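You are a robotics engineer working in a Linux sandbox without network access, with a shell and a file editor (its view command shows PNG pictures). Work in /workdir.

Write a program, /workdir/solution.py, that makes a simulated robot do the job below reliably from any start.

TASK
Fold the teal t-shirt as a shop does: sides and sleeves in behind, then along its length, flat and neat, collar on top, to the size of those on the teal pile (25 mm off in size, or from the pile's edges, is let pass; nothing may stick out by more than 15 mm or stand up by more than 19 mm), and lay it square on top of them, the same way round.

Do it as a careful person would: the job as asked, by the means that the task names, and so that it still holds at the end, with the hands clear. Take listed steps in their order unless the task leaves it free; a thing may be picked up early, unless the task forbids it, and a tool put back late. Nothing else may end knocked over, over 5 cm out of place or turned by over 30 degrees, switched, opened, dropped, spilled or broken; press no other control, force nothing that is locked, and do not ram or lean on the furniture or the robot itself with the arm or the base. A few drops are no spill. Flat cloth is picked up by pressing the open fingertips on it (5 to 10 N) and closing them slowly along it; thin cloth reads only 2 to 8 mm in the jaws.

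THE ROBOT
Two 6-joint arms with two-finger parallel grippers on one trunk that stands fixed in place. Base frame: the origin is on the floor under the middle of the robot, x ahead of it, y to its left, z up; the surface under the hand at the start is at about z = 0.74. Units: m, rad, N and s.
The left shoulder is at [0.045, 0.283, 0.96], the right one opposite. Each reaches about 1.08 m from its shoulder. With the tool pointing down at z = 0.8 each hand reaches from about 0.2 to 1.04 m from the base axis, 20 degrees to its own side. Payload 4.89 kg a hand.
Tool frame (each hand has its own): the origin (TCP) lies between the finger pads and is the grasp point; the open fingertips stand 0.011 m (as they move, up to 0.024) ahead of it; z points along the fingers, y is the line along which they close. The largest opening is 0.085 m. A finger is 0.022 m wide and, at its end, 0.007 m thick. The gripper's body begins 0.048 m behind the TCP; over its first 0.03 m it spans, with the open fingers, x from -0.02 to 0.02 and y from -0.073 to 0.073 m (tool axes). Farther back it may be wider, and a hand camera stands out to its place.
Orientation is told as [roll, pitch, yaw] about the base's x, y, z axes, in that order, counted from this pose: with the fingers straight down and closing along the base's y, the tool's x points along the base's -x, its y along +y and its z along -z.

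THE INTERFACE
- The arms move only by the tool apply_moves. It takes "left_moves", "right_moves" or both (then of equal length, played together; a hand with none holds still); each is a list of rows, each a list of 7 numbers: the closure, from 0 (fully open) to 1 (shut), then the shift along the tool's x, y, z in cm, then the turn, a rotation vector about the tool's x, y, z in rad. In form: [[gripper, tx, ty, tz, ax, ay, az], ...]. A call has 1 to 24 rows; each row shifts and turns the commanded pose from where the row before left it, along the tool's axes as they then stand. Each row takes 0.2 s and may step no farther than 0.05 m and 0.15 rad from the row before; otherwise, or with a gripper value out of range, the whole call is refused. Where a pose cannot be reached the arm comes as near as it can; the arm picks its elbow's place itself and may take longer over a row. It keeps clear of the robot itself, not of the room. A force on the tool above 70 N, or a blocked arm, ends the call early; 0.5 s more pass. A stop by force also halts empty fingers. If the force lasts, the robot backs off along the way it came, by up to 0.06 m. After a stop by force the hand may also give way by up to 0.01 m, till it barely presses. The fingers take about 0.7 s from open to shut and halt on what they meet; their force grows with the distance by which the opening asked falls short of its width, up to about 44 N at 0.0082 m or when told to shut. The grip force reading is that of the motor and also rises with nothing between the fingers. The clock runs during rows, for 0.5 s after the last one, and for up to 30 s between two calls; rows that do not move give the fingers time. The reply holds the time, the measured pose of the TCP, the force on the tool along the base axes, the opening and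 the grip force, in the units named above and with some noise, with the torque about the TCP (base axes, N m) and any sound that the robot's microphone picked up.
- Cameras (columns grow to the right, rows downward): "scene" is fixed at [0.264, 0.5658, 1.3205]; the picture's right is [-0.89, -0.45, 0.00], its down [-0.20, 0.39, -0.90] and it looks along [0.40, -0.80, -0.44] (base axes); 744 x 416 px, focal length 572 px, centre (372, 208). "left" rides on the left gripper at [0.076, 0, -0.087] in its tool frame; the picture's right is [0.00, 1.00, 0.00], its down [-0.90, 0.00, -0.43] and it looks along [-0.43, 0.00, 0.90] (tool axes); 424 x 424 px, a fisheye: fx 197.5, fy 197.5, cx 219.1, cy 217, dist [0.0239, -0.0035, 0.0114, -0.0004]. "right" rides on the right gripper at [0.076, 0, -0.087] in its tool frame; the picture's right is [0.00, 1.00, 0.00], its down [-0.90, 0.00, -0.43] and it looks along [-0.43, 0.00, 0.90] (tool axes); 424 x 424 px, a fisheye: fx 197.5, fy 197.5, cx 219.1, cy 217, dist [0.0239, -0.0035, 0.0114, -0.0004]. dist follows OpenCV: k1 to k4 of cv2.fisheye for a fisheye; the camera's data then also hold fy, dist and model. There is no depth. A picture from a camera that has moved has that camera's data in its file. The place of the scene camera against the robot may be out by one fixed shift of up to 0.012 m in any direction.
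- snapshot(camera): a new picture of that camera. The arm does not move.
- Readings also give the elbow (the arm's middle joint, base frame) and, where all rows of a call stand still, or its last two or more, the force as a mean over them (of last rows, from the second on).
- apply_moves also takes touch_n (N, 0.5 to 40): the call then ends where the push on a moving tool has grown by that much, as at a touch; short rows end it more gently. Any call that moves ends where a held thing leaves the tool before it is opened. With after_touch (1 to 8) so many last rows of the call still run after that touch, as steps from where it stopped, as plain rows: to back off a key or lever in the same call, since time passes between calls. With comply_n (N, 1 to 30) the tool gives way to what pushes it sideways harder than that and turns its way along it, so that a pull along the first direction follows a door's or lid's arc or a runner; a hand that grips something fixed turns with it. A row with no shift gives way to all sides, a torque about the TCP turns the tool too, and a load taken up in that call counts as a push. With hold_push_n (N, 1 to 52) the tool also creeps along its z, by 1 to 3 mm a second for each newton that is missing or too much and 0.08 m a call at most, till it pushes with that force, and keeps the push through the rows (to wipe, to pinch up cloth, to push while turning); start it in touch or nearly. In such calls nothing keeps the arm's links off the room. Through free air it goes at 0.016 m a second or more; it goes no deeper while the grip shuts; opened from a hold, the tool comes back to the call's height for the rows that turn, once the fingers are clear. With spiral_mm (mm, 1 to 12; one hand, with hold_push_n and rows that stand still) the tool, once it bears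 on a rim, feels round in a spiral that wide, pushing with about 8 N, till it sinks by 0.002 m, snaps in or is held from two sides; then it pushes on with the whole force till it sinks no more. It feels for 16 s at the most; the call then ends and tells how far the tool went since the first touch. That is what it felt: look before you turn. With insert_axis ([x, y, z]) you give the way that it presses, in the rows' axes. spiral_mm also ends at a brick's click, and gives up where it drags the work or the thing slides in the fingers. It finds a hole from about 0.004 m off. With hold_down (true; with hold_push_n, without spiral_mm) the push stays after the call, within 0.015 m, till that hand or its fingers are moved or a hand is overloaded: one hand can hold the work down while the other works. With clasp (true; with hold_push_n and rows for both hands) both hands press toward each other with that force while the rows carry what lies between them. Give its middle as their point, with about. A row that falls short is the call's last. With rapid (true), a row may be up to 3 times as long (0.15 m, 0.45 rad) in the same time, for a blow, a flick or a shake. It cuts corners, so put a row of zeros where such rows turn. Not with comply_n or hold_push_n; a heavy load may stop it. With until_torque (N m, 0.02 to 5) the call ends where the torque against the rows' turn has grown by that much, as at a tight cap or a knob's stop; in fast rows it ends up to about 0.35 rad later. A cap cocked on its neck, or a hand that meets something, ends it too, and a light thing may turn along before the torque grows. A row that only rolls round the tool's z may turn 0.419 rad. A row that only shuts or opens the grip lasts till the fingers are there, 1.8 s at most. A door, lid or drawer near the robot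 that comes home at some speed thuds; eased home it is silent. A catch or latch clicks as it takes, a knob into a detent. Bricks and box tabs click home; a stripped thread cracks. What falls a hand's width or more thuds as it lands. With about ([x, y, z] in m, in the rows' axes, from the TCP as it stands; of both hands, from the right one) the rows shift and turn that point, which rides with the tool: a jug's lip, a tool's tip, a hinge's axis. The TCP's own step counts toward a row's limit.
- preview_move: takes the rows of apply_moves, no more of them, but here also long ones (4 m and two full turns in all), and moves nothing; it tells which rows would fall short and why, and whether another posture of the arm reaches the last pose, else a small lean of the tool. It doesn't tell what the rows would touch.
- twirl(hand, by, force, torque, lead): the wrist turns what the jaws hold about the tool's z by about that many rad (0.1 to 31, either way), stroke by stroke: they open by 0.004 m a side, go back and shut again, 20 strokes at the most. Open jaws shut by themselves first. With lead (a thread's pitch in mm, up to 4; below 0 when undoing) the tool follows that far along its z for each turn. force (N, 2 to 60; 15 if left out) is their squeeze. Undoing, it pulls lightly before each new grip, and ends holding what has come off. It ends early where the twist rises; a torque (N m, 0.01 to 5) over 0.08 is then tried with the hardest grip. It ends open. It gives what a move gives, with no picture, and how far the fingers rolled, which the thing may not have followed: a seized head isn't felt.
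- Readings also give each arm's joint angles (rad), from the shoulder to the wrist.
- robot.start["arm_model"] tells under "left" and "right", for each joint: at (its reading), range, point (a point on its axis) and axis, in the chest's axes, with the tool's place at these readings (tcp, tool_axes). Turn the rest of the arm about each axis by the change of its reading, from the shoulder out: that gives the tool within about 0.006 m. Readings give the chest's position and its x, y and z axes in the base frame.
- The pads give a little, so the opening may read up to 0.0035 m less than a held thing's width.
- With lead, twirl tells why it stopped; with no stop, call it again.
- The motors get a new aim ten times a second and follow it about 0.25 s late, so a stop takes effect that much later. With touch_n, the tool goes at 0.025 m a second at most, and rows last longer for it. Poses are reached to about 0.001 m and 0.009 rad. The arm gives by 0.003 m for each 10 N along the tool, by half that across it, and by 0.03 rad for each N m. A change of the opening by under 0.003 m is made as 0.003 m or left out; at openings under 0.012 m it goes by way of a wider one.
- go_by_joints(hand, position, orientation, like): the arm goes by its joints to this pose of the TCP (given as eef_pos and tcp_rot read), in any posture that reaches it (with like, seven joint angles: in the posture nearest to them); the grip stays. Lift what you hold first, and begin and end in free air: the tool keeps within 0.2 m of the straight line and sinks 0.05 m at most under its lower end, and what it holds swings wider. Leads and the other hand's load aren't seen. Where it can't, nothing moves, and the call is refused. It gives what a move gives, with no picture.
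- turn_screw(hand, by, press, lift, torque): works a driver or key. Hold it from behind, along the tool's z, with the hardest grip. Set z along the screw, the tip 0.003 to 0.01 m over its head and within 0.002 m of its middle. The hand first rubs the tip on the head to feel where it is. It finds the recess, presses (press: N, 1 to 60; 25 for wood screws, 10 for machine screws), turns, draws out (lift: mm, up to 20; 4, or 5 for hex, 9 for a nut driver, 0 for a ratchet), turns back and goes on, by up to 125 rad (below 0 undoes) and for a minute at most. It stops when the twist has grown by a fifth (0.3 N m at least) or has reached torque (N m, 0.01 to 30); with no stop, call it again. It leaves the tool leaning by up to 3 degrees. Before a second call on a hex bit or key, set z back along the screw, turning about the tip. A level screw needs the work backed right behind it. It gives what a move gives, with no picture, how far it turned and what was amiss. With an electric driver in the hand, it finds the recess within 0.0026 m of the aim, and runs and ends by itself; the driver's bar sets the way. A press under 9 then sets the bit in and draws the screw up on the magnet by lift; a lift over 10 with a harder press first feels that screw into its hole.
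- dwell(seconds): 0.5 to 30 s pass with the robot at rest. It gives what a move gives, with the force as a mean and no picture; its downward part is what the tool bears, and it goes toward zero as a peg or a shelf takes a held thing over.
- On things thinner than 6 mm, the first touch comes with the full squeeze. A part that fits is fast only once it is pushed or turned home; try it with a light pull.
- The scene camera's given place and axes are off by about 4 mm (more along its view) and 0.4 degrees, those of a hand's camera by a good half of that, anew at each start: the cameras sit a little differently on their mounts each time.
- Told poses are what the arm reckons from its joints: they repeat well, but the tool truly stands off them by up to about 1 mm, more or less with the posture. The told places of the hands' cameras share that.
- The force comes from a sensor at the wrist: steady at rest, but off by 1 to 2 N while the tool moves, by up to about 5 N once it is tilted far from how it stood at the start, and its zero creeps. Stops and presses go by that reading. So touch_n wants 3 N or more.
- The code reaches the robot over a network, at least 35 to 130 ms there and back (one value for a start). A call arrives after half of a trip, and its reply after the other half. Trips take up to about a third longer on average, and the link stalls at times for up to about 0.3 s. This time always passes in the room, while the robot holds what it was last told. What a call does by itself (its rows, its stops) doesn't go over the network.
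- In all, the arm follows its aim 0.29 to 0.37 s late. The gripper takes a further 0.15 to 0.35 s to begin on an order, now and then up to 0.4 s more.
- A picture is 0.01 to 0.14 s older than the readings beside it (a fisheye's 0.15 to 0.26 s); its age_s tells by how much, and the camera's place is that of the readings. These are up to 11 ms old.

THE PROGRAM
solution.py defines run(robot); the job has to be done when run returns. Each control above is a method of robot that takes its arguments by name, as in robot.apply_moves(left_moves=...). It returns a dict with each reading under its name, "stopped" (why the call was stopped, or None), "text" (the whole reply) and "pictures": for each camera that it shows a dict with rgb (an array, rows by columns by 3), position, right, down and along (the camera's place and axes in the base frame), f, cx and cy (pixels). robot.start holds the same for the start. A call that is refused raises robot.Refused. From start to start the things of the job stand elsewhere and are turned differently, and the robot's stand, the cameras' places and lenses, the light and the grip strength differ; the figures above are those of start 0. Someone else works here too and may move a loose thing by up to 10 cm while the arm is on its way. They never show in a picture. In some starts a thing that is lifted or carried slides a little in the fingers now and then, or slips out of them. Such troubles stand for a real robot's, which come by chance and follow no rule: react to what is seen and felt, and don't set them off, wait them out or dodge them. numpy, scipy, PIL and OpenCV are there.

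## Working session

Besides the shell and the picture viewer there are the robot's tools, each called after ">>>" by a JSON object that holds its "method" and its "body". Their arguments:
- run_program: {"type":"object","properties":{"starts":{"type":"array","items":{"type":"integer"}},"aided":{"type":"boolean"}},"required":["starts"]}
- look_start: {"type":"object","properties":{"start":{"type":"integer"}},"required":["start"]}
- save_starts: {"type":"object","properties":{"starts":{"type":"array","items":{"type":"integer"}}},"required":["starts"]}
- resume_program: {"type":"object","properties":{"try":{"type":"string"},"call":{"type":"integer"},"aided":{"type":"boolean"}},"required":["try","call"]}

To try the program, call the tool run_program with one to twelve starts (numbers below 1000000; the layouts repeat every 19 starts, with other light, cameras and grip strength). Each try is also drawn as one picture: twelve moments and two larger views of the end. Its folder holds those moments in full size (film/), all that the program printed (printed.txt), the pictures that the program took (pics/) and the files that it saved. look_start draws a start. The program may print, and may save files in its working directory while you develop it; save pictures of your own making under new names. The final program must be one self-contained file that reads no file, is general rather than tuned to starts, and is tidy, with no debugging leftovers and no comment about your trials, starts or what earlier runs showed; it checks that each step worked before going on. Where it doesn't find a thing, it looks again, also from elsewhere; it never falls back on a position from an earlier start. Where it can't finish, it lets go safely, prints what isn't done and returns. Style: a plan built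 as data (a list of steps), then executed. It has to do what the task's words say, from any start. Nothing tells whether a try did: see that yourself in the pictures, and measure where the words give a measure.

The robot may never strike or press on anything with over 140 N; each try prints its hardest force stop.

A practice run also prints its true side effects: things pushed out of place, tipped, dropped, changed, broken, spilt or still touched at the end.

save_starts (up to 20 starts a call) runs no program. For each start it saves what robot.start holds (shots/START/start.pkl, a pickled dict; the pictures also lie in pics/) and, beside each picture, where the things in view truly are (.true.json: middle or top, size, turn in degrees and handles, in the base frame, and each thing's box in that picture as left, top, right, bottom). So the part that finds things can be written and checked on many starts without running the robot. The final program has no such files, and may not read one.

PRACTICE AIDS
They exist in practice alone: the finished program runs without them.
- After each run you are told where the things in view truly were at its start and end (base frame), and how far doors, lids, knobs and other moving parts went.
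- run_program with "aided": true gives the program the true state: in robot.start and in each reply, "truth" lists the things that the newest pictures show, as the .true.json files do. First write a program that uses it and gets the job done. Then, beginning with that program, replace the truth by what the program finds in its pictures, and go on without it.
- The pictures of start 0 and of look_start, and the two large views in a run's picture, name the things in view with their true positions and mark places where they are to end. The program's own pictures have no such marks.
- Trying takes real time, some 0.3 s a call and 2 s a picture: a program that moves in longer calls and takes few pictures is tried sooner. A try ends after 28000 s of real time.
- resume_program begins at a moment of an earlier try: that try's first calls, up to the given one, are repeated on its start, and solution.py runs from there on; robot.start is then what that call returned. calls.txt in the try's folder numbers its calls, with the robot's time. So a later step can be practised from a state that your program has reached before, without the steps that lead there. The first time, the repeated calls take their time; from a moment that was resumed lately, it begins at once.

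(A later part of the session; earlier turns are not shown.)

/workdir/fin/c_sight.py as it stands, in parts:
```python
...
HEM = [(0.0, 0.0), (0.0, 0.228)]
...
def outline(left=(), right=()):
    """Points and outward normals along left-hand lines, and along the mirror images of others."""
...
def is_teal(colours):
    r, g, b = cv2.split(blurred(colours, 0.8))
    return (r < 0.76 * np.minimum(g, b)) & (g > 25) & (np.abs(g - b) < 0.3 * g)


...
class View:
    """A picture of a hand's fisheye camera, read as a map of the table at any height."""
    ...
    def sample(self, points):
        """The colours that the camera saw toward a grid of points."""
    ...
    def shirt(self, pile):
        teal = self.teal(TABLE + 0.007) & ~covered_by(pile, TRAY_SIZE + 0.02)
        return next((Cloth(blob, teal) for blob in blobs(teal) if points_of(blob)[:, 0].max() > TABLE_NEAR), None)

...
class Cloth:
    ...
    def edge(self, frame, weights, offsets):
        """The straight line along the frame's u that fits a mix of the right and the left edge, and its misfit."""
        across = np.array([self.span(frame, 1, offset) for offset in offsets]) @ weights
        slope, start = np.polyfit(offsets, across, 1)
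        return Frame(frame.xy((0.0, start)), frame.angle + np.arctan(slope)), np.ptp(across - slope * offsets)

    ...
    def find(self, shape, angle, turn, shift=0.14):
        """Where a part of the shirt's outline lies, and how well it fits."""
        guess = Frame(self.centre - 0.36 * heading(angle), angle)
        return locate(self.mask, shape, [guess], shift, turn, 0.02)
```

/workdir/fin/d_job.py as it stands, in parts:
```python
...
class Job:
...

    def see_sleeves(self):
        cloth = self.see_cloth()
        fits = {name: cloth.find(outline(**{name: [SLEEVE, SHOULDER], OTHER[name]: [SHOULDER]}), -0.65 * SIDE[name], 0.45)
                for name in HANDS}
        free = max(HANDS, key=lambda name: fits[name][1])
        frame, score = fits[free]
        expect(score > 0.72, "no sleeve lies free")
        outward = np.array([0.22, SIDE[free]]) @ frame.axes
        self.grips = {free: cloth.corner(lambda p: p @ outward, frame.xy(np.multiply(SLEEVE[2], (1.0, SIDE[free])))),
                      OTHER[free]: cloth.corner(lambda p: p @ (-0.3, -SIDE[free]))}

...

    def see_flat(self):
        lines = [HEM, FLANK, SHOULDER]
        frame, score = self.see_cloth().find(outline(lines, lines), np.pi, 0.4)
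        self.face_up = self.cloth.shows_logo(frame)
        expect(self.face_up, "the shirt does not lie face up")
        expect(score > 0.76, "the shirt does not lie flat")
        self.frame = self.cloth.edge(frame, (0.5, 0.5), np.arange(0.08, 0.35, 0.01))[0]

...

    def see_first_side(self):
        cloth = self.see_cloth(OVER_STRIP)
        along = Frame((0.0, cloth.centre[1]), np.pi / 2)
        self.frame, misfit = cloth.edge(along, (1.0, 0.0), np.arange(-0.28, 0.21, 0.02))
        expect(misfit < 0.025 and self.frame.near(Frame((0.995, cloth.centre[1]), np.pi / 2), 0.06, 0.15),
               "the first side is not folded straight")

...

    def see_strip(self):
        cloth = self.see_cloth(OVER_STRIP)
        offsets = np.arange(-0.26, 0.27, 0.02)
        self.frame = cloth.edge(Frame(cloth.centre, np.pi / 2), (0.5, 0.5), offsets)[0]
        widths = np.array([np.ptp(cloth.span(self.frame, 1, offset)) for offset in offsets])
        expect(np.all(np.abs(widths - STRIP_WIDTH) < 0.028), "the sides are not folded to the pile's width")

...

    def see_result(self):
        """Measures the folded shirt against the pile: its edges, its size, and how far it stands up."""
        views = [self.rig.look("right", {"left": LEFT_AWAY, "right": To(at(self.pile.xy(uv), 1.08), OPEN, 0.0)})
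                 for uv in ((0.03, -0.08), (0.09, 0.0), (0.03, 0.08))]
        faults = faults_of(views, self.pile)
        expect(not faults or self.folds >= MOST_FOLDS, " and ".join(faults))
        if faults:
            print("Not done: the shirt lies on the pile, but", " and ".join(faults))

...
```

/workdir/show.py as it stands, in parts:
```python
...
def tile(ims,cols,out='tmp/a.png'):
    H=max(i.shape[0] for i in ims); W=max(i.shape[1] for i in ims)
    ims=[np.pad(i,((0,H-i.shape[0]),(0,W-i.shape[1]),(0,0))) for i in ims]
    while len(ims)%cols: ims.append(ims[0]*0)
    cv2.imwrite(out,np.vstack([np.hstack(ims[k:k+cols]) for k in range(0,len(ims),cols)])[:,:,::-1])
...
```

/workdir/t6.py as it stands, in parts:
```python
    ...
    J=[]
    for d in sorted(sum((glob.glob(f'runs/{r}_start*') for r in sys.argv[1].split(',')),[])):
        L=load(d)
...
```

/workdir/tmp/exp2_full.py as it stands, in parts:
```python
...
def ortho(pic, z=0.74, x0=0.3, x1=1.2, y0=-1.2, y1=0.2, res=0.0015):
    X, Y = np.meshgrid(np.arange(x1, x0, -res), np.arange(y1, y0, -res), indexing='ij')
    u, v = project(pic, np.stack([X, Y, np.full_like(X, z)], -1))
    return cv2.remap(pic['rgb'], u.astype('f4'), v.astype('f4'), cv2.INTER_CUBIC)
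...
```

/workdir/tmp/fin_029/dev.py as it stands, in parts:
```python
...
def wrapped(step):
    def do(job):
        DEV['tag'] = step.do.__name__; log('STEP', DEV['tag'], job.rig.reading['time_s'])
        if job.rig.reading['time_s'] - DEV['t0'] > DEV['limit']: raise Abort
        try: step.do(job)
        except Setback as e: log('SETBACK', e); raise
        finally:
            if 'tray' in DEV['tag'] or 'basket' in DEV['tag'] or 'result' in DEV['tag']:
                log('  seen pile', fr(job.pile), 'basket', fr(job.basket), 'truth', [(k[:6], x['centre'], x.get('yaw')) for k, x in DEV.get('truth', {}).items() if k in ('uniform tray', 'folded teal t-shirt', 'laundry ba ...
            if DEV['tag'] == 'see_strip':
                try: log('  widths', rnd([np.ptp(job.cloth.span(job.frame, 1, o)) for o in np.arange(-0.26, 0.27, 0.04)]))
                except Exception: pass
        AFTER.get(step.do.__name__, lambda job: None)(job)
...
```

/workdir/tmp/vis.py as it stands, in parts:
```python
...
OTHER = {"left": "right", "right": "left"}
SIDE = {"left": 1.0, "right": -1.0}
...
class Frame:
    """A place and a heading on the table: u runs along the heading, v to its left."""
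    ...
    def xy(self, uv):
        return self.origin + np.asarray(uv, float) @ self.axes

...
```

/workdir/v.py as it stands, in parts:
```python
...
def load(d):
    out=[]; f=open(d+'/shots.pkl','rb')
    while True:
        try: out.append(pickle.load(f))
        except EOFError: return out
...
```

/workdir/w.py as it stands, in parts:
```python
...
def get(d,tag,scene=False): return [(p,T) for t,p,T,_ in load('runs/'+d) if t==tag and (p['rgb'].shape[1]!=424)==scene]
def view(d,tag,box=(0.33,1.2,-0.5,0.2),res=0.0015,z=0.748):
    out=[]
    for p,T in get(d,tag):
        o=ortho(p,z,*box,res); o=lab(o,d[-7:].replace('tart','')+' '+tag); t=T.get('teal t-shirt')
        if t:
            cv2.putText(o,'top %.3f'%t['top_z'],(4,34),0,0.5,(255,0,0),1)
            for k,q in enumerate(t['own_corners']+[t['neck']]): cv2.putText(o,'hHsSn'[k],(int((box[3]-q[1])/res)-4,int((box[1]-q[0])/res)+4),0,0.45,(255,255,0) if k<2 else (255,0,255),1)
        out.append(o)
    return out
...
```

View /workdir/tmp/a.png

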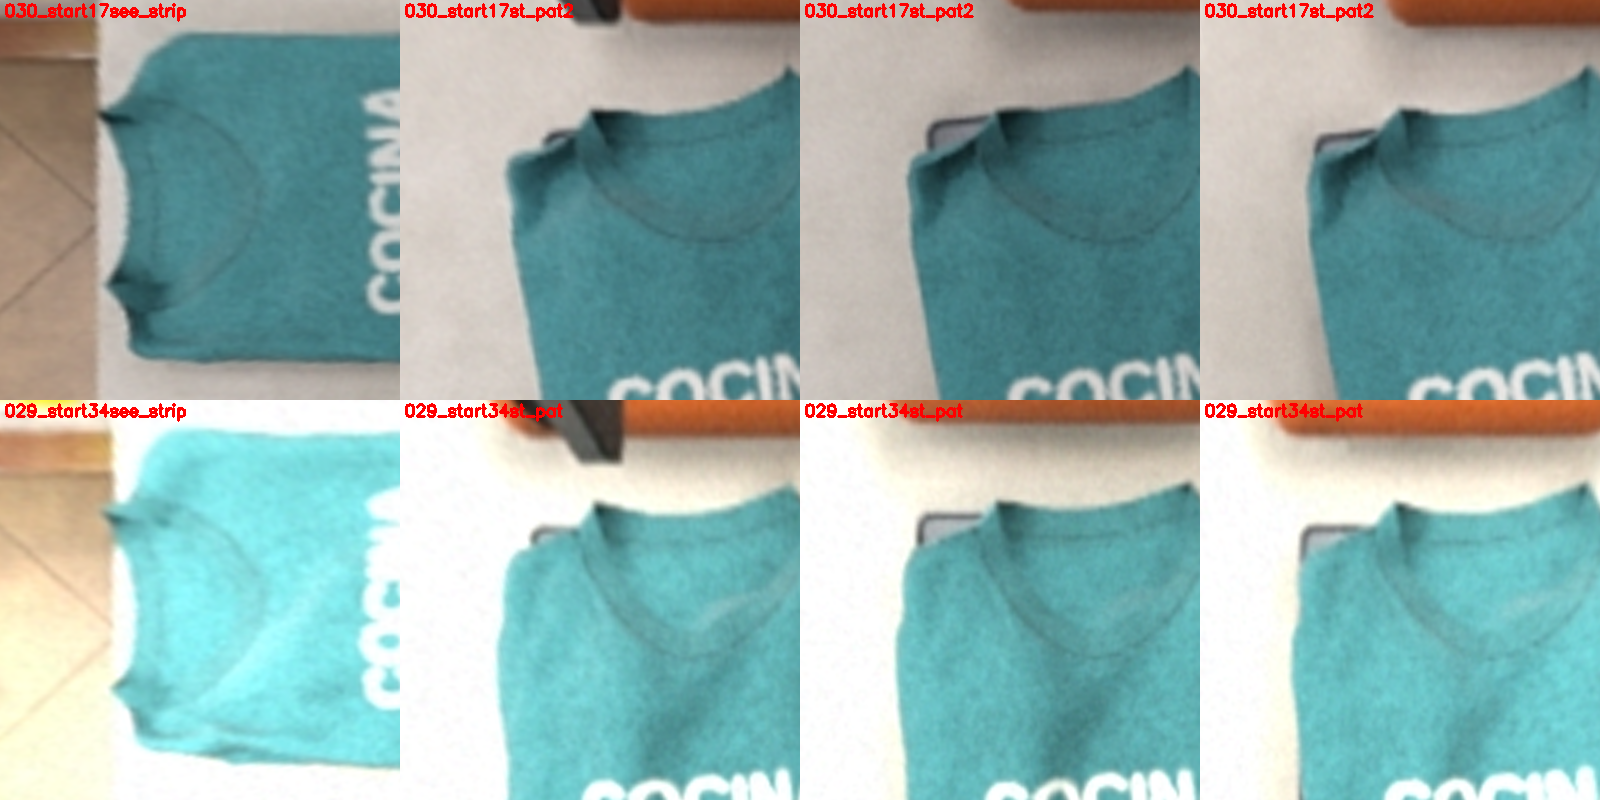

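View /workdir/runs/030_start17/film.png

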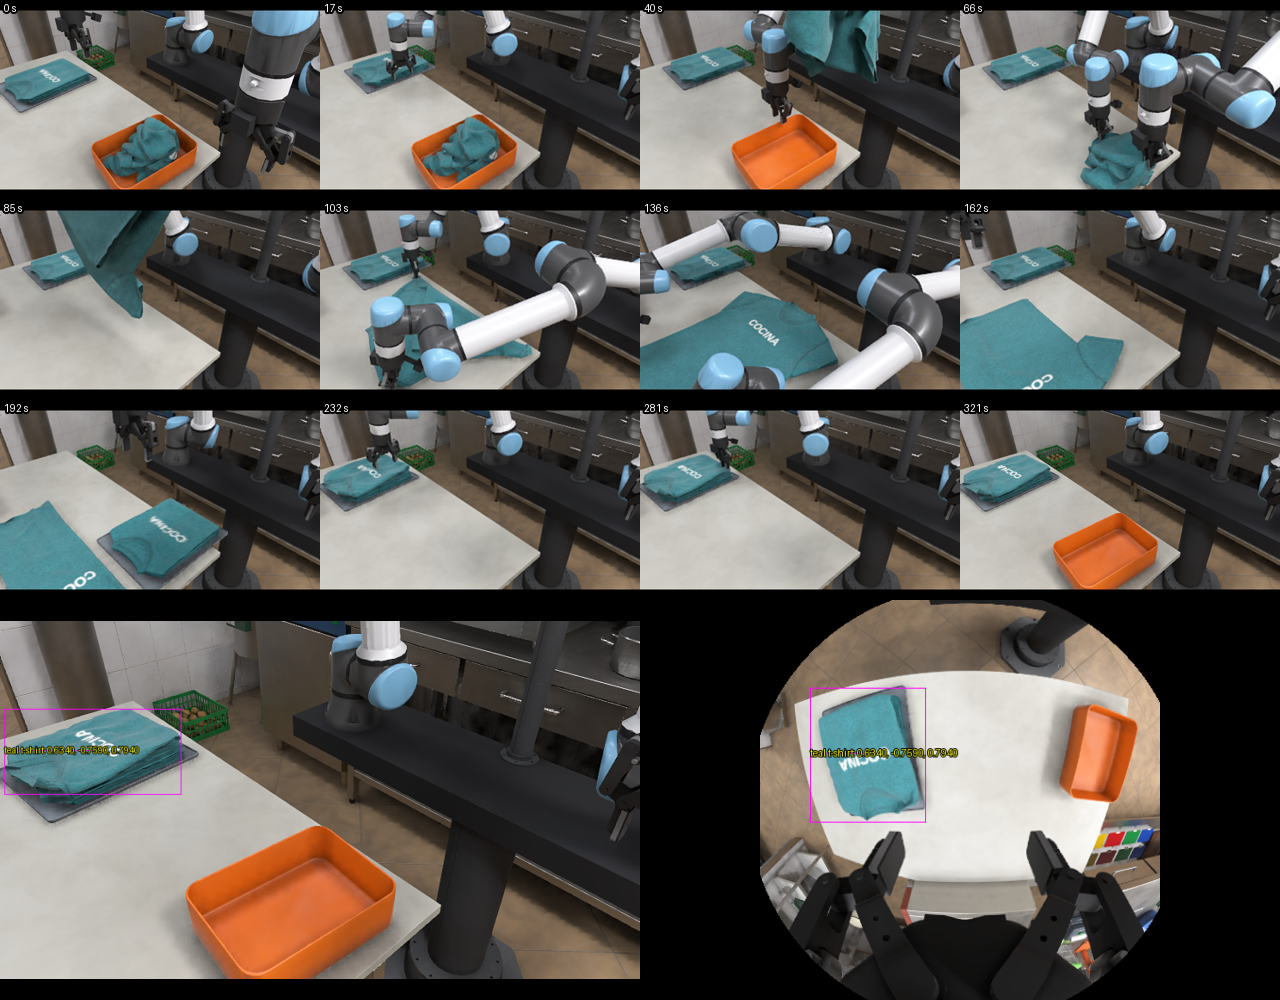

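```bash
cd /workdir; cat > t7.py <<'E'
"""t7.py RUNS : outline of the packet in the true pile frame, first and last stereo"""
import sys,glob; sys.path.insert(0,'tmp'); from w import *; import vis as V
ims=[]
for d in sorted(sum((glob.glob(f'runs/{r}_start*') for r in sys.argv[1].split(',')),[])):
    L=load(d); tags=list(dict.fromkeys(t for t,_,_,_ in L if t.startswith('st_') and 'strip' not in t or t in('see_result','see_outline')))
    for tag in ([tags[0]] if len(sys.argv)<3 else [t for t in tags if t in sys.argv[2].split(',')]) if tags else []:
        S=[(p,T) for t,p,T,_ in L if t==tag][:3]; i0=[i for i,x in enumerate(L) if x[0]==tag][0]
        P=[T['folded teal t-shirt'] for _,_,T,_ in L[:i0+3] if 'folded teal t-shirt' in T and T['folded teal t-shirt']['centre'][2]>0.76][-1]
        pile=V.Frame(P['centre'],np.radians(P['yaw']+90)); res=0.001
        uv=np.stack(np.mgrid[0.215:-0.215:-res,0.18:-0.18:-res],-1); xy=pile.xy(uv)
        c=V.View(S[1][0]).sample(np.dstack([xy,np.full(xy.shape[:2],V.PILE_TOP+0.014)])); m=V.is_teal(c)
        cs=max(cv2.findContours(m.astype('u1'),cv2.RETR_EXTERNAL,cv2.CHAIN_APPROX_NONE)[0],key=cv2.contourArea); m=cv2.drawContours(np.zeros(m.shape,'u1'),[cs],0,1,-1)>0
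        rows=[int((0.215-u)/res) for u in np.arange(-0.16,0.141,0.02)]
        l=np.array([180-np.flatnonzero(m[r])[0]-143 for r in rows]); r_=np.array([np.flatnonzero(m[r])[-1]-180-143 for r in rows])
        print(d[5:],tag,'L',' '.join('%3d'%x for x in l),'| +%d'%(l.max()-np.median(l)));print(' '*len(d[5:]+tag),' R',' '.join('%3d'%x for x in r_),'| +%d'%(r_.max()-np.median(r_)))
        mu=np.median(c[m],0); o=np.clip((c-mu)*2.2+mu*150/mu[1],0,255).astype('u1'); cv2.rectangle(o,(180-143,215-186),(180+143,215+186),(255,0,0),1)
        ims.append(lab(o,d[5:].replace('_start','/')+' '+tag))
tile(ims,6)
E
python3 t7.py 026,029,030; grep -h variant runs/026*/log.txt runs/029*/log.txt
```

```text
[0] variant 0 {}
[0] variant 1 {'INSET': 0.05}
[0] variant 2 {'GAP': 0.08}
[0] variant 3 {'GAP': 0.05, 'PRESS': 13.0}
[0] variant 4 {'INSET': 0.04, 'INWARD': 0.3}
[0] variant 5 {'INSET': 0.05, 'STRIP_WIDTH': 0.245, 'DRAG': 0.08}
[0] variant 6 {}
[0] variant 12 {}
[0] variant 1 {'INSETS': (0.05, 0.065)}
[0] variant 17 {'GAP': 0.085, 'STRIP_WIDTH': 0.27}
[0] variant 1 {'INSETS': (0.05, 0.065)}
[0] variant 7 {'INSETS': (0.05, 0.065)}Traceback (most recent call last):
  File "/workdir/t7.py", line 11, in <module>
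    c=V.View(S[1][0]).sample(np.dstack([xy,np.full(xy.shape[:2],V.PILE_TOP+0.014)])); m=V.is_teal(c)
             ~^^^
IndexError: list index out of range
```

View /workdir/tmp/a.png

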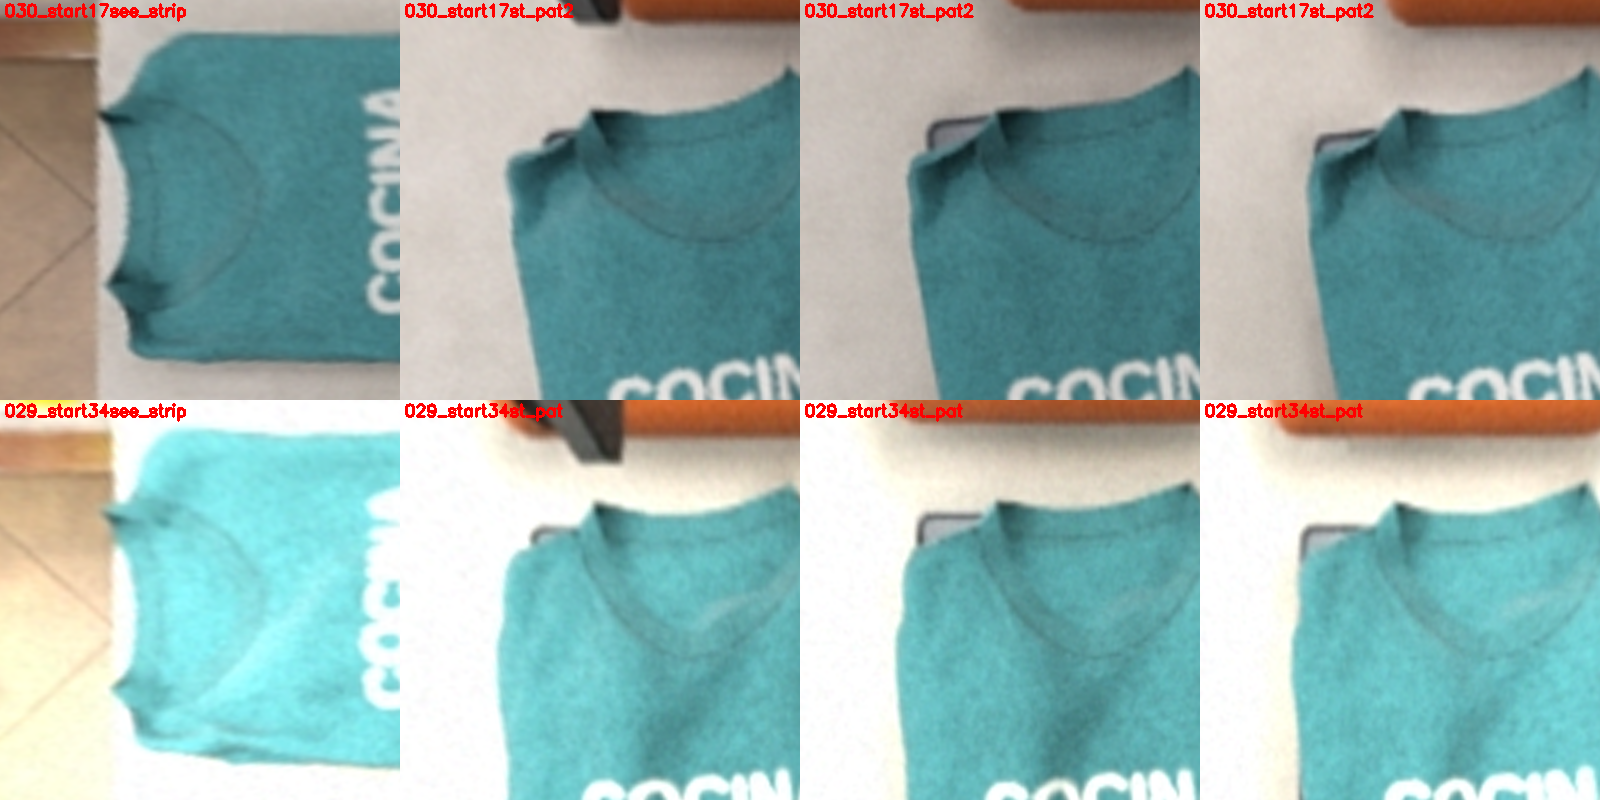

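```bash
cd /workdir; python3 t7.py 029,030
```

```text
029_start26 see_result L -19 -18 -15 -14 -14 -15 -15 -15 -15 -14 -13 -13 -12 -12 -12 -12 | +2
                       R   4  -1   2   5   6   7   8   8   9   9   9  10  10   7   6   2 | +3
029_start27 see_result L -16 -17 -16 -16 -13 -12  -9  -9  -9  -9  -9  -9  -9 -14 -14 -14 | +3
                       R  -5  -3  -3  -2   1   3   3   4   6   7  10  12  13  13   9   8 | +8
029_start29 see_result L -19 -18 -16 -14 -13 -13 -13 -13 -12 -10  -7  -6  -4  -1   0  -1 | +12
                       R -16  -5  -5  -4  -4  -4  -4  -3  -3  -3  -2  -2  -2  -1  -1  -3 | +2
029_start30 see_result L -14 -10 -11 -10  -7  -7  -5  -6  -6  -4  -2  -3   0   0   0   0 | +5
                       R   1   1   2   3   3   2   4   4   4   6   7   9  10   5   0 -10 | +6
029_start31 see_result L -14 -14 -14 -14 -15 -16 -15 -14 -13 -10 -10 -11 -10 -11 -13 -17 | +4
                       R  -2  -1   4   8   9  11  13  16  18  21  24  27  27  25  22  19 | +10
029_start34 see_result L -24 -19 -16 -16 -14 -13 -12 -10  -9  -7  -4  -2  -2  -5  -7  -8 | +7
                       R   8   7   9  11  11  11  11  11  11  13  15  16  18  17  13  10 | +7
030_start13 see_result L  -6  -8 -10 -10 -10 -10 -11 -11 -11 -11 -10  -9  -8  -7  -8 -10 | +4
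                       R  -8 -10  -8  -6  -5  -5  -4  -4  -3  -2  -2  -2  -2  -3  -3  -2 | +1
030_start14 see_result L   0  -2  -3  -3  -3  -3  -3  -2  -2  -1   0   2   4   3   1  -3 | +6
                       R -11  -9  -6  -6  -6  -5  -4  -3   0   1   4   8  10  11   7   1 | +12
030_start16 see_result L  -6  -5  -5  -4  -3  -2   0   1   1   2   3   4   5   6   6   5 | +5
                       R -10 -10  -6  -6  -6  -5  -6  -4  -4  -4  -3   6  13   9  15   4 | +19
030_start17 see_result L -15 -12 -12 -12 -11 -10  -9  -7  -7  -5  -4  -2  -1   3   0   3 | +10
                       R  -1   0   0   0  -1   0   0   0   0  -1  -1  -2   2   4   2  -4 | +4
030_start18 see_result L  -6  -6  -7  -7  -7  -7  -7  -6  -5  -4  -3  -1  -1   0  -1  -4 | +5
                       R -13 -11 -11 -12  -9  -7  -4  -4  -4  -3   0   2   2   1   2   2 | +6
030_start6 see_result L -18 -13 -15 -15 -14 -15 -15 -15 -15 -15 -14 -14 -15 -15 -16 -18 | +2
                      R  -7  -9  -9  -9  -7  -6  -3  -2  -1   1   2   3   4   4   6   8 | +9
```

View /workdir/tmp/a.png

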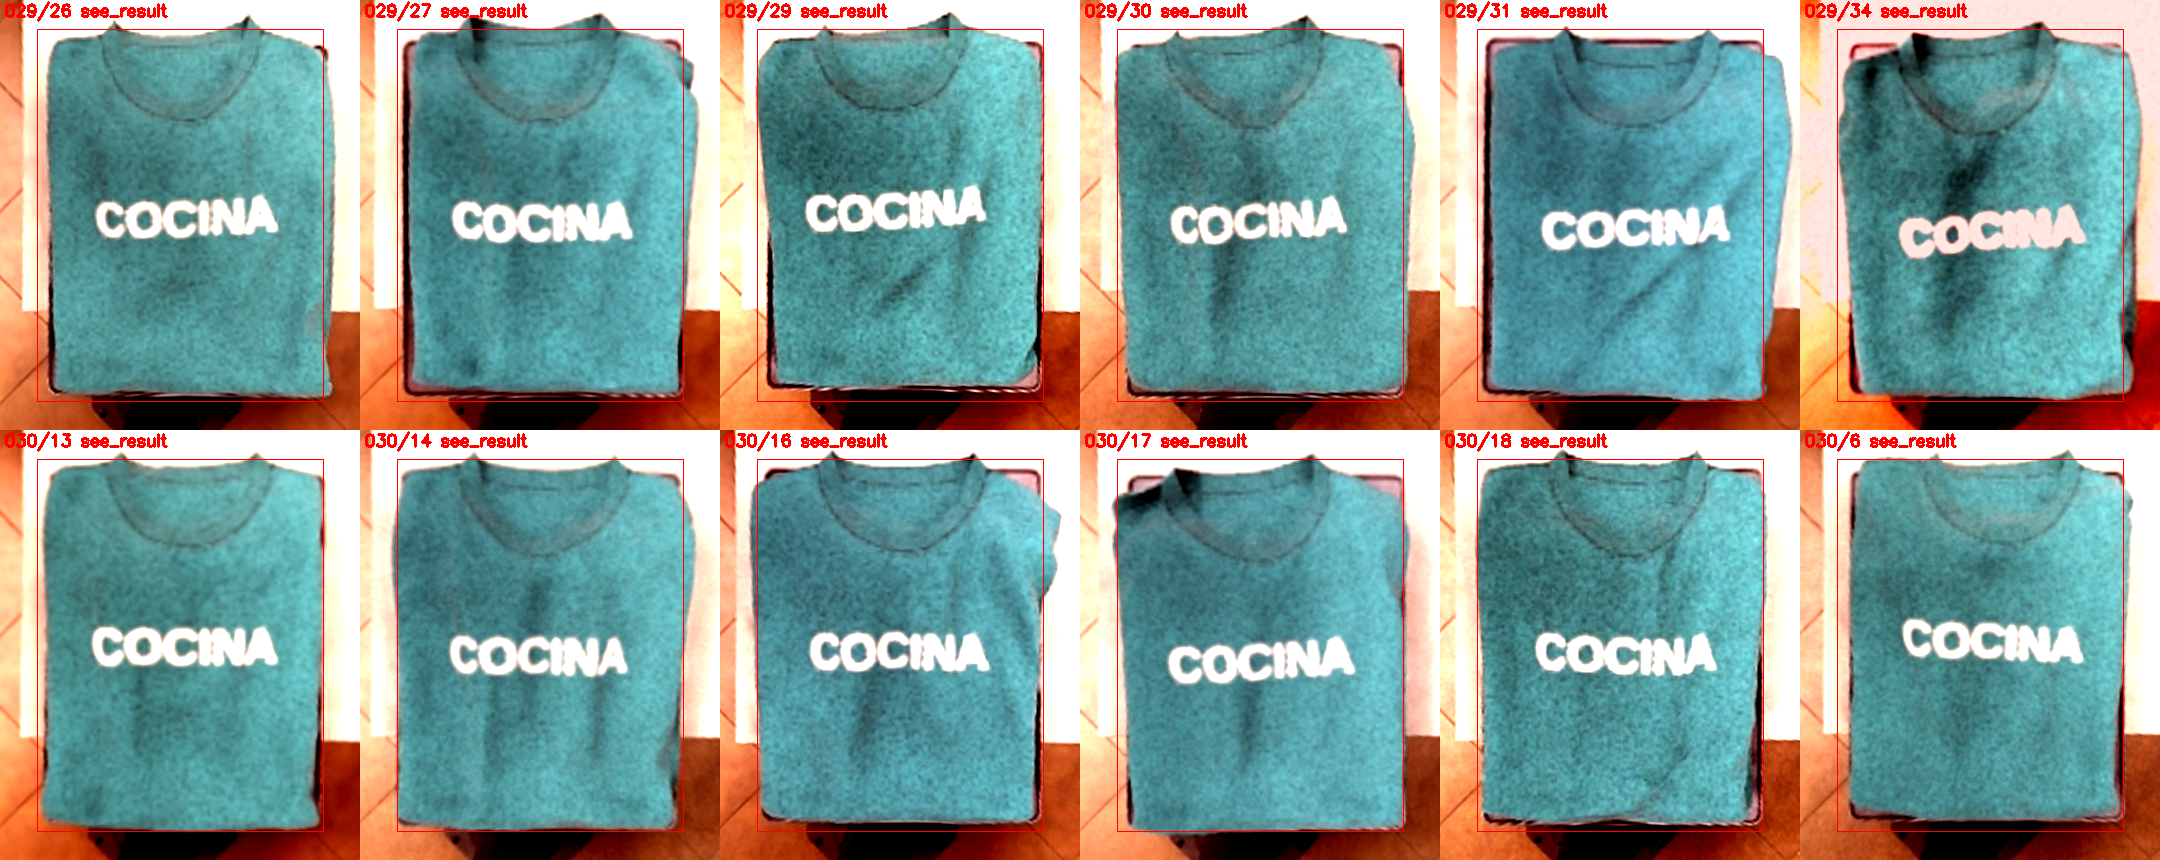

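```bash
cd /workdir; for d in runs/029_start* runs/030_start*; do echo $d $(grep -m1 widths $d/log.txt | sed 's/.*widths//; s/0\.//g'); done; python3 - <<'E'
from w import *
ims=[]
for d in ('030_start16','030_start14','030_start17','029_start31','029_start27','030_start13'):
    for tag in ('see_flat','see_first_side','see_strip'):
        p,T=get(d,tag)[0]
        box=(0.36,1.08,-0.6,0.18); o=ortho(p,0.748,*box,0.0018); f=o.astype('f4'); t=(f[...,0]<0.76*f[...,1]); mu=np.median(f[t],0); o=np.clip((f-mu)*2.5+mu*150/mu[1],0,255).astype('u1')
        q=T['teal t-shirt']
        for j,c in enumerate(q['own_corners']+[q['neck']]): cv2.putText(o,'hHsSn'[j],(int((box[3]-c[1])/0.0018)-4,int((box[1]-c[0])/0.0018)+4),0,0.45,(255,255,0) if j<2 else (255,0,255),1)
        ims.append(lab(o,d[4:]+' '+tag+' %.0f'%(1000*(q['top_z']-0.74))))
tile(ims,6)
E
```

```text
runs/029_start26 [262, 265, 265, 264, 263, 261, 261, 263, 264, 263, 264, 265, 265, 261]
runs/029_start27 [26, 256, 26, 26, 26, 258, 256, 254, 254, 256, 256, 258, 256, 254]
runs/029_start29 [256, 256, 258, 257, 257, 257, 26, 259, 258, 255, 257, 257, 259, 253]
runs/029_start30 [274, 274, 272, 272, 274, 276, 276, 276, 272, 272, 27, 272, 268, 266]
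runs/029_start31 [262, 261, 263, 263, 263, 267, 266, 266, 265, 265, 263, 265, 263, 259]
runs/029_start34 [27, 269, 268, 269, 269, 269, 271, 273, 272, 269, 267, 263, 263, 262]
runs/030_start13 [266, 266, 264, 262, 262, 262, 262, 262, 26, 258, 258, 254, 256, 254]
runs/030_start14 [27, 27, 27, 27, 27, 268, 266, 264, 266, 264, 266, 266, 264, 264]
runs/030_start16 [254, 256, 258, 26, 262, 266, 266, 268, 264, 262, 262, 264, 268, 278]
runs/030_start17 [264, 26, 26, 258, 262, 262, 264, 264, 262, 26, 26, 26, 258, 258]
runs/030_start18 [254, 252, 252, 254, 256, 258, 256, 256, 256, 254, 258, 258, 262, 26]
runs/030_start6 [256, 252, 252, 252, 254, 254, 256, 256, 256, 254, 256, 26, 26, 258]
```

View /workdir/tmp/a.png

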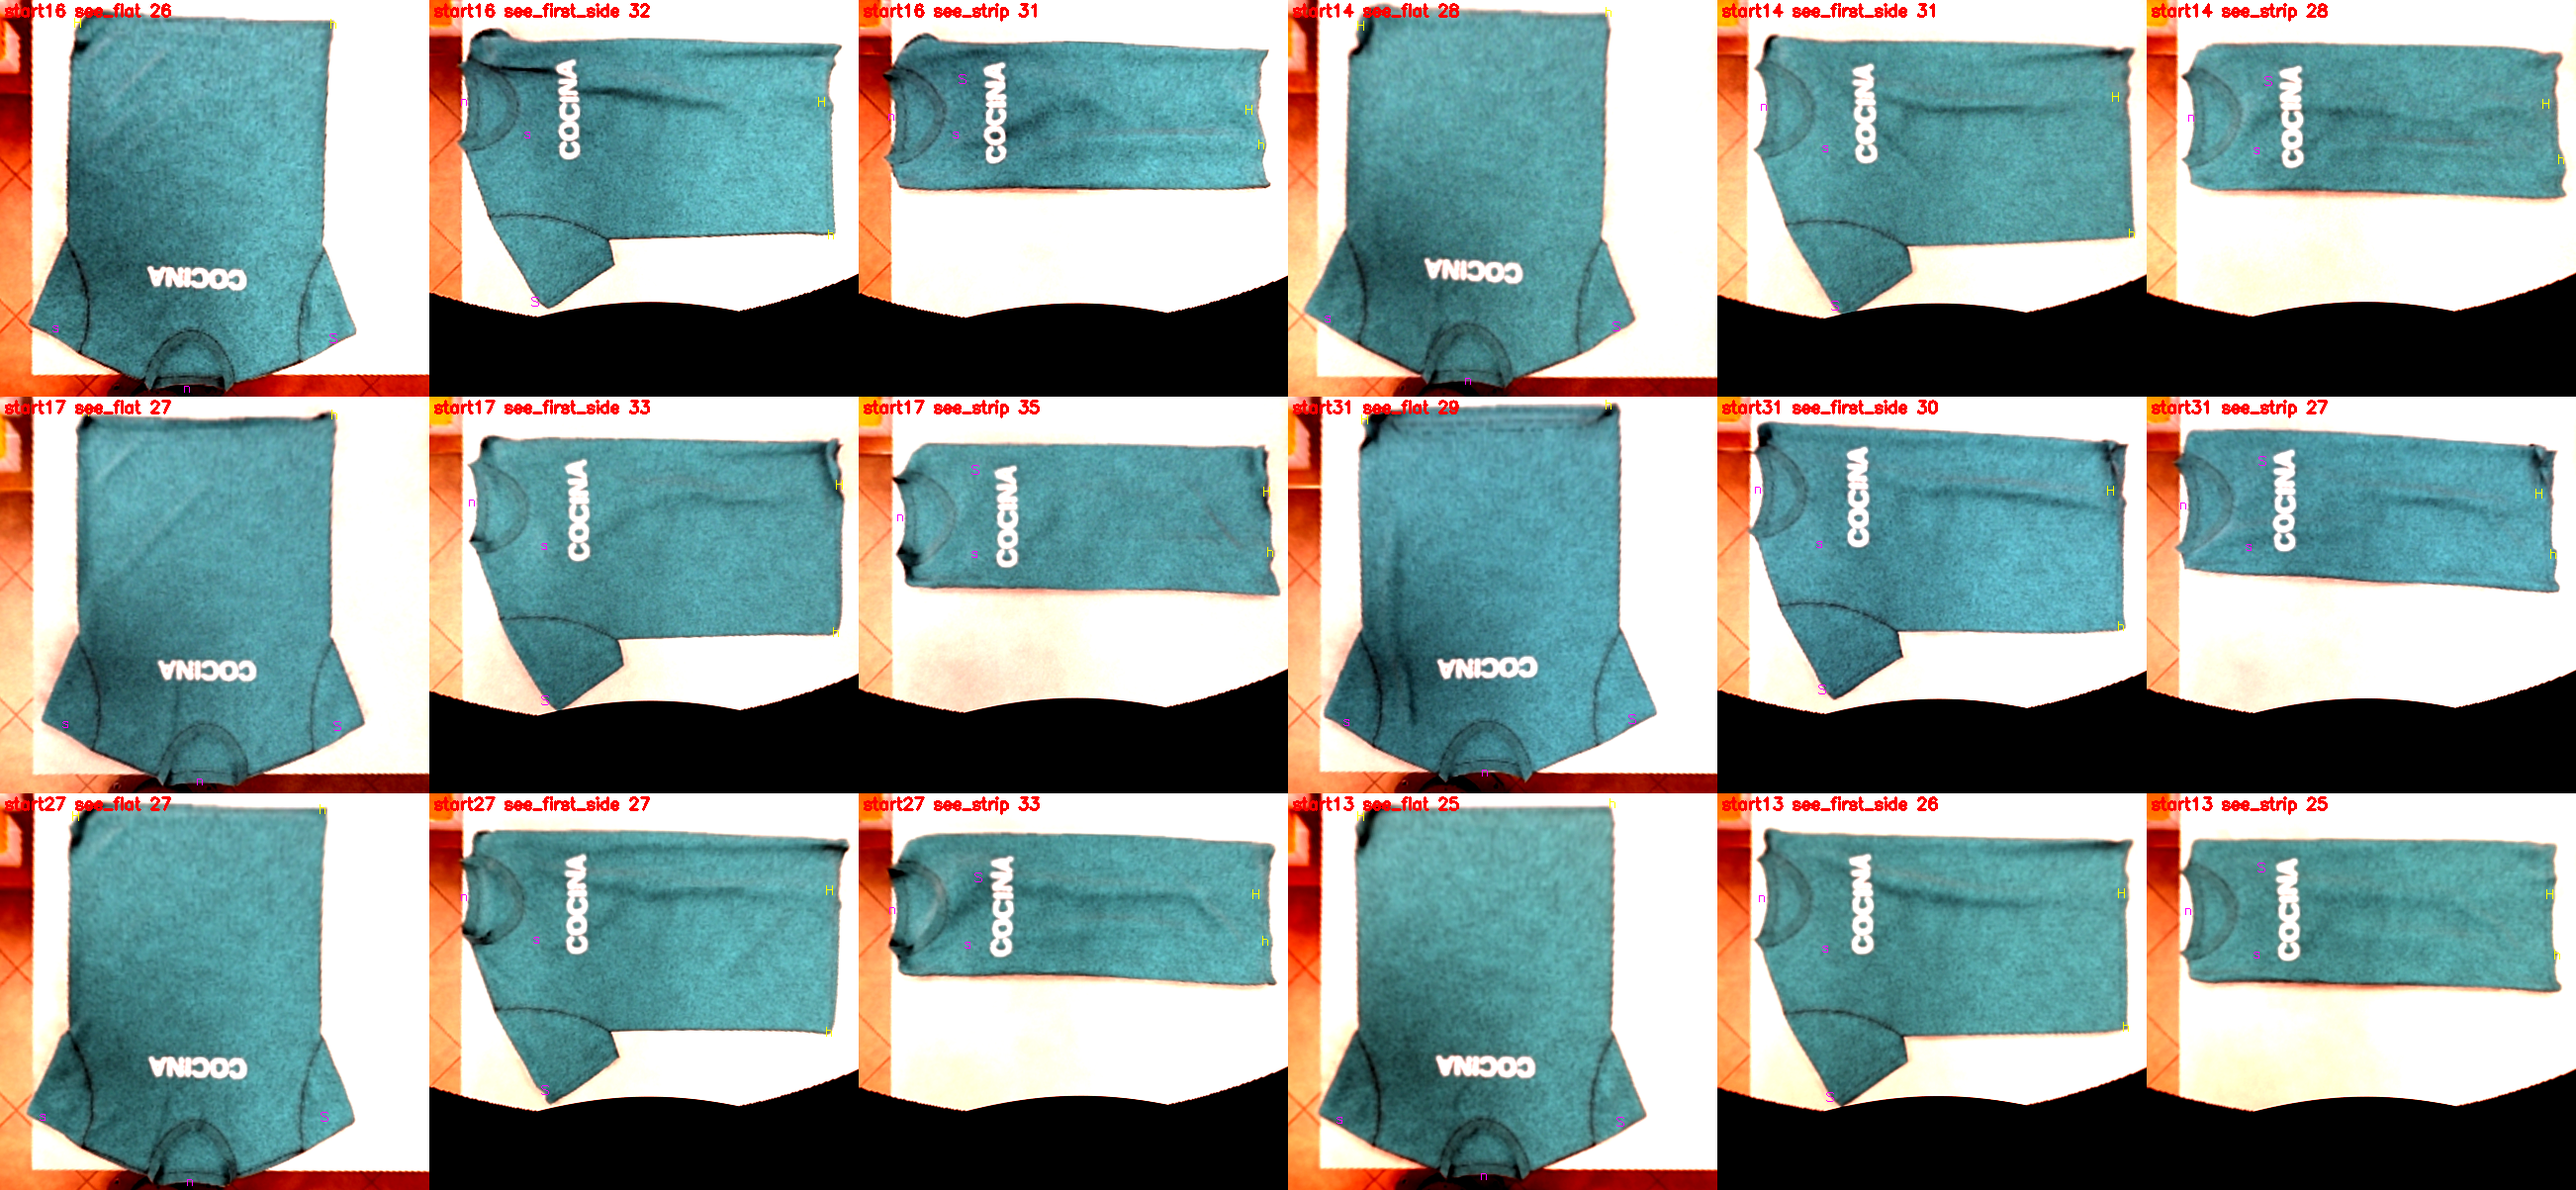

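```bash
cd /workdir; cat > t8.py <<'E'
import sys,glob; sys.path.insert(0,'tmp'); from w import *; import vis as V
from multiprocessing import Pool
def job(a):
    d,t,p=a; c=V.View(p).shirt(V.Frame((0.5,-0.86),0.))
    lines=[V.HEM,[V.HEM[1],(0.25,V.HEM[1][1])]]; h=c.find(V.outline(lines,lines),np.pi,0.4)[1]
    o='%-14s %-11s hem %.2f'%(d[5:],t,h)
    for a,r in ((0.65,0.45),(0.45,0.65)):
        f={n:c.find(V.outline(**{n:[V.SLEEVE,V.SHOULDER],V.OTHER[n]:[V.SHOULDER]}),-a*V.SIDE[n],r) for n in V.HANDS}; n=max(f,key=lambda n:f[n][1]); o+=' | %s %.2f %5.2f'%(n[0],f[n][1],f[n][0].angle)
    return o
J=[(d,t,p) for d in sorted(sum((glob.glob(f'runs/{r}_start*') for r in sys.argv[1].split(',')),[])) for t,p,T,_ in load(d) if t in('see_sleeves','see_hem')]
with Pool(2) as P: R=P.map(job,J)
for t in ('see_sleeves','see_hem'):
    for r in R:
        if t in r: print(r)
E
time python3 t8.py 023,026,029,030
```

```text
023_start0     see_sleeves hem 0.51 | l 0.74 -0.78 | l 0.74 -0.78
023_start1     see_sleeves hem 0.50 | l 0.88 -0.62 | l 0.88 -0.62
023_start2     see_sleeves hem 0.38 | r 0.76  0.83 | r 0.77  0.84
023_start3     see_sleeves hem 0.57 | l 0.92 -0.73 | l 0.92 -0.73
023_start4     see_sleeves hem 0.56 | l 0.91 -0.77 | l 0.91 -0.77
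023_start5     see_sleeves hem 0.54 | l 0.85 -0.71 | l 0.85 -0.72
023_start5     see_sleeves hem 0.44 | l 0.53 -1.05 | l 0.53 -1.08
023_start5     see_sleeves hem 0.54 | l 0.92 -0.92 | l 0.92 -0.92
026_start0     see_sleeves hem 0.50 | l 0.88 -0.70 | l 0.88 -0.70
026_start1     see_sleeves hem 0.38 | l 0.84 -0.63 | l 0.84 -0.64
026_start2     see_sleeves hem 0.58 | l 0.91 -0.68 | l 0.91 -0.68
026_start3     see_sleeves hem 0.58 | l 0.91 -0.73 | l 0.91 -0.73
026_start4     see_sleeves hem 0.56 | l 0.91 -0.71 | l 0.91 -0.71
026_start5     see_sleeves hem 0.57 | l 0.92 -0.68 | l 0.92 -0.70
029_start26    see_sleeves hem 0.55 | l 0.90 -0.73 | l 0.90 -0.74
029_start27    see_sleeves hem 0.50 | l 0.84 -0.61 | l 0.84 -0.61
029_start29    see_sleeves hem 0.50 | l 0.87 -0.67 | l 0.87 -0.67
029_start30    see_sleeves hem 0.56 | l 0.91 -0.70 | l 0.92 -0.71
029_start31    see_sleeves hem 0.55 | r 0.85  0.82 | r 0.85  0.82
029_start34    see_sleeves hem 0.56 | l 0.91 -0.73 | l 0.91 -0.74
030_start13    see_sleeves hem 0.56 | l 0.91 -0.70 | l 0.92 -0.70
030_start14    see_sleeves hem 0.56 | l 0.92 -0.74 | l 0.91 -0.75
030_start16    see_sleeves hem 0.57 | l 0.92 -0.65 | l 0.92 -0.66
030_start17    see_sleeves hem 0.56 | l 0.91 -0.70 | l 0.91 -0.71
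030_start18    see_sleeves hem 0.57 | l 0.91 -0.73 | l 0.91 -0.74
030_start18    see_sleeves hem 0.19 | l 0.51 -0.32 | l 0.51 -0.33
030_start18    see_sleeves hem 0.38 | r 0.42  1.09 | r 0.42  1.12
030_start18    see_sleeves hem 0.21 | l 0.45 -0.67 | r 0.52 -0.23
030_start18    see_sleeves hem 0.23 | r 0.69  0.19 | r 0.69  0.18
030_start6     see_sleeves hem 0.42 | l 0.86 -0.66 | l 0.86 -0.67
030_start6     see_sleeves hem 0.26 | l 0.42 -1.17 | l 0.46  0.27
030_start6     see_sleeves hem 0.20 | r 0.68  0.43 | r 0.68  0.42
030_start6     see_sleeves hem 0.56 | r 0.89  0.64 | r 0.89  0.64
030_start6     see_sleeves hem 0.52 | l 0.90 -0.82 | l 0.90 -0.83
023_start0     see_hem     hem 0.92 | l 0.64 -0.54 | l 0.65 -0.50
023_start1     see_hem     hem 0.89 | l 0.64 -0.46 | l 0.64 -0.45
023_start2     see_hem     hem 0.87 | l 0.69 -0.34 | l 0.69 -0.35
023_start3     see_hem     hem 0.88 | r 0.63  0.44 | r 0.63  0.41
023_start4     see_hem     hem 0.87 | l 0.66 -0.46 | l 0.66 -0.45
023_start5     see_hem     hem 0.91 | l 0.65 -0.52 | l 0.65 -0.52
023_start5     see_hem     hem 0.87 | l 0.67 -0.51 | l 0.67 -0.51
023_start5     see_hem     hem 0.90 | l 0.67 -0.41 | l 0.66 -0.45
026_start0     see_hem     hem 0.90 | l 0.65 -0.53 | l 0.65 -0.53
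026_start1     see_hem     hem 0.90 | r 0.64  0.49 | r 0.64  0.48
026_start2     see_hem     hem 0.86 | l 0.63 -0.52 | l 0.63 -0.51
026_start3     see_hem     hem 0.88 | r 0.65  0.41 | r 0.65  0.40
026_start4     see_hem     hem 0.86 | l 0.65 -0.48 | l 0.64 -0.49
026_start5     see_hem     hem 0.88 | l 0.66 -0.42 | l 0.66 -0.43
029_start26    see_hem     hem 0.91 | r 0.64  0.33 | r 0.64  0.32
029_start27    see_hem     hem 0.85 | r 0.64  0.41 | r 0.64  0.38
029_start29    see_hem     hem 0.90 | r 0.65  0.36 | r 0.65  0.34
029_start30    see_hem     hem 0.90 | l 0.64 -0.40 | l 0.65 -0.41
029_start31    see_hem     hem 0.89 | l 0.66 -0.32 | r 0.66  0.44
029_start34    see_hem     hem 0.90 | r 0.65  0.33 | r 0.65  0.35
030_start13    see_hem     hem 0.90 | l 0.65 -0.45 | l 0.65 -0.46
030_start14    see_hem     hem 0.89 | l 0.64 -0.45 | r 0.64  0.38
030_start16    see_hem     hem 0.88 | l 0.63 -0.53 | l 0.63 -0.53
030_start17    see_hem     hem 0.89 | l 0.65 -0.49 | l 0.65 -0.49
030_start18    see_hem     hem 0.89 | l 0.64 -0.49 | l 0.64 -0.50
030_start6     see_hem     hem 0.91 | r 0.64  0.38 | r 0.64  0.41
030_start6     see_hem     hem 0.91 | r 0.65  0.40 | r 0.65  0.38
030_start6     see_hem     hem 0.84 | l 0.73 -0.37 | l 0.73 -0.35
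real	0m6.154s
user	0m11.039s
sys	0m0.600s
```

```bash
cd /workdir; cat > t9.py <<'E'
import sys,glob; sys.path.insert(0,'tmp'); from w import *; import vis as V
for d in sorted(sum((glob.glob(f'runs/{r}_start*') for r in sys.argv[1].split(',')),[])):
    o='%-12s'%d[5:]
    for tag in ('see_first_side','see_strip'):
        S=get(d[5:],tag)
        if not S: continue
        c=V.View(S[0][0]).shirt(V.Frame((0.5,-0.86),0.)); al=V.Frame((0.0,c.centre[1]),np.pi/2)
        for w,sg in (((1.,0.),-1),((0.,1.),1))[:1+(tag=='see_strip')]:
            f,mis=c.edge(al,w,np.arange(-0.28,0.21,0.02)); uv=f.uv(c.points); e=sg*uv[:,1]
            o+=' | %s mis %2.0f hem %2.0f sh %2.0f'%(tag[4:9],1000*mis,1000*e[uv[:,0]<0].max(),1000*e[uv[:,0]>0].max())
    print(o)
E
python3 t9.py 023,026,029,030
```

```text
023_start0   | first mis  7 hem  3 sh  3 | strip mis  8 hem  3 sh  1 | strip mis  5 hem  7 sh  5
023_start1   | first mis 86 hem 40 sh 39 | strip mis 17 hem 10 sh 17 | strip mis  7 hem  3 sh  3
023_start2   | first mis  4 hem  3 sh  2 | strip mis  5 hem  2 sh  2 | strip mis  6 hem  3 sh  4
023_start3   | first mis 90 hem 47 sh 41 | strip mis 12 hem 10 sh 10 | strip mis  9 hem  4 sh  5
023_start4   | first mis  7 hem  5 sh  7 | strip mis  5 hem  3 sh  1 | strip mis  6 hem  2 sh  8
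023_start5  
026_start0   | first mis  6 hem  3 sh  9 | strip mis  5 hem  2 sh  1 | strip mis  5 hem  6 sh  3
026_start1   | first mis  5 hem  6 sh  4 | strip mis  6 hem  3 sh  3 | strip mis 11 hem  4 sh  8
026_start2   | first mis  4 hem  2 sh  2 | strip mis  3 hem  2 sh  1 | strip mis  8 hem  4 sh  4
026_start3   | first mis  6 hem  3 sh  3 | strip mis  7 hem  3 sh  1 | strip mis  3 hem  2 sh  4
026_start4   | first mis  7 hem  3 sh  4 | strip mis  8 hem  4 sh  4 | strip mis  5 hem  4 sh  4
026_start5   | first mis  4 hem  2 sh  5 | strip mis  5 hem  3 sh  2 | strip mis  6 hem  3 sh 10
029_start26  | first mis  6 hem  3 sh  2 | strip mis 10 hem  3 sh  1 | strip mis  8 hem  4 sh  7
029_start27  | first mis  6 hem  4 sh  3 | strip mis  8 hem  4 sh  3 | strip mis  9 hem  3 sh 10
029_start29  | first mis  7 hem  3 sh  2 | strip mis  7 hem  3 sh  2 | strip mis  6 hem  5 sh  8
029_start30  | first mis  5 hem  2 sh  2 | strip mis  8 hem  4 sh  4 | strip mis  4 hem  2 sh  4
029_start31  | first mis  4 hem  2 sh  1 | strip mis  5 hem  3 sh  2 | strip mis  5 hem  2 sh  3
029_start34  | first mis  7 hem  3 sh  4 | strip mis 11 hem  4 sh  5 | strip mis  3 hem  2 sh  4
030_start13  | first mis  2 hem  1 sh  8 | strip mis  4 hem  1 sh  1 | strip mis  4 hem  4 sh  5
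030_start14  | first mis  6 hem  2 sh  5 | strip mis  5 hem  2 sh  1 | strip mis  4 hem  2 sh  6
030_start16  | first mis 10 hem  5 sh 19 | strip mis 10 hem  5 sh 12 | strip mis  2 hem  1 sh  3
030_start17  | first mis  5 hem  3 sh  2 | strip mis  4 hem  2 sh  1 | strip mis  6 hem  5 sh  2
030_start18  | first mis  4 hem  3 sh  5 | strip mis  6 hem  3 sh  2 | strip mis  6 hem  4 sh  7
030_start6   | first mis  4 hem  3 sh  5 | strip mis  5 hem  3 sh  2 | strip mis  7 hem  2 sh  6
```

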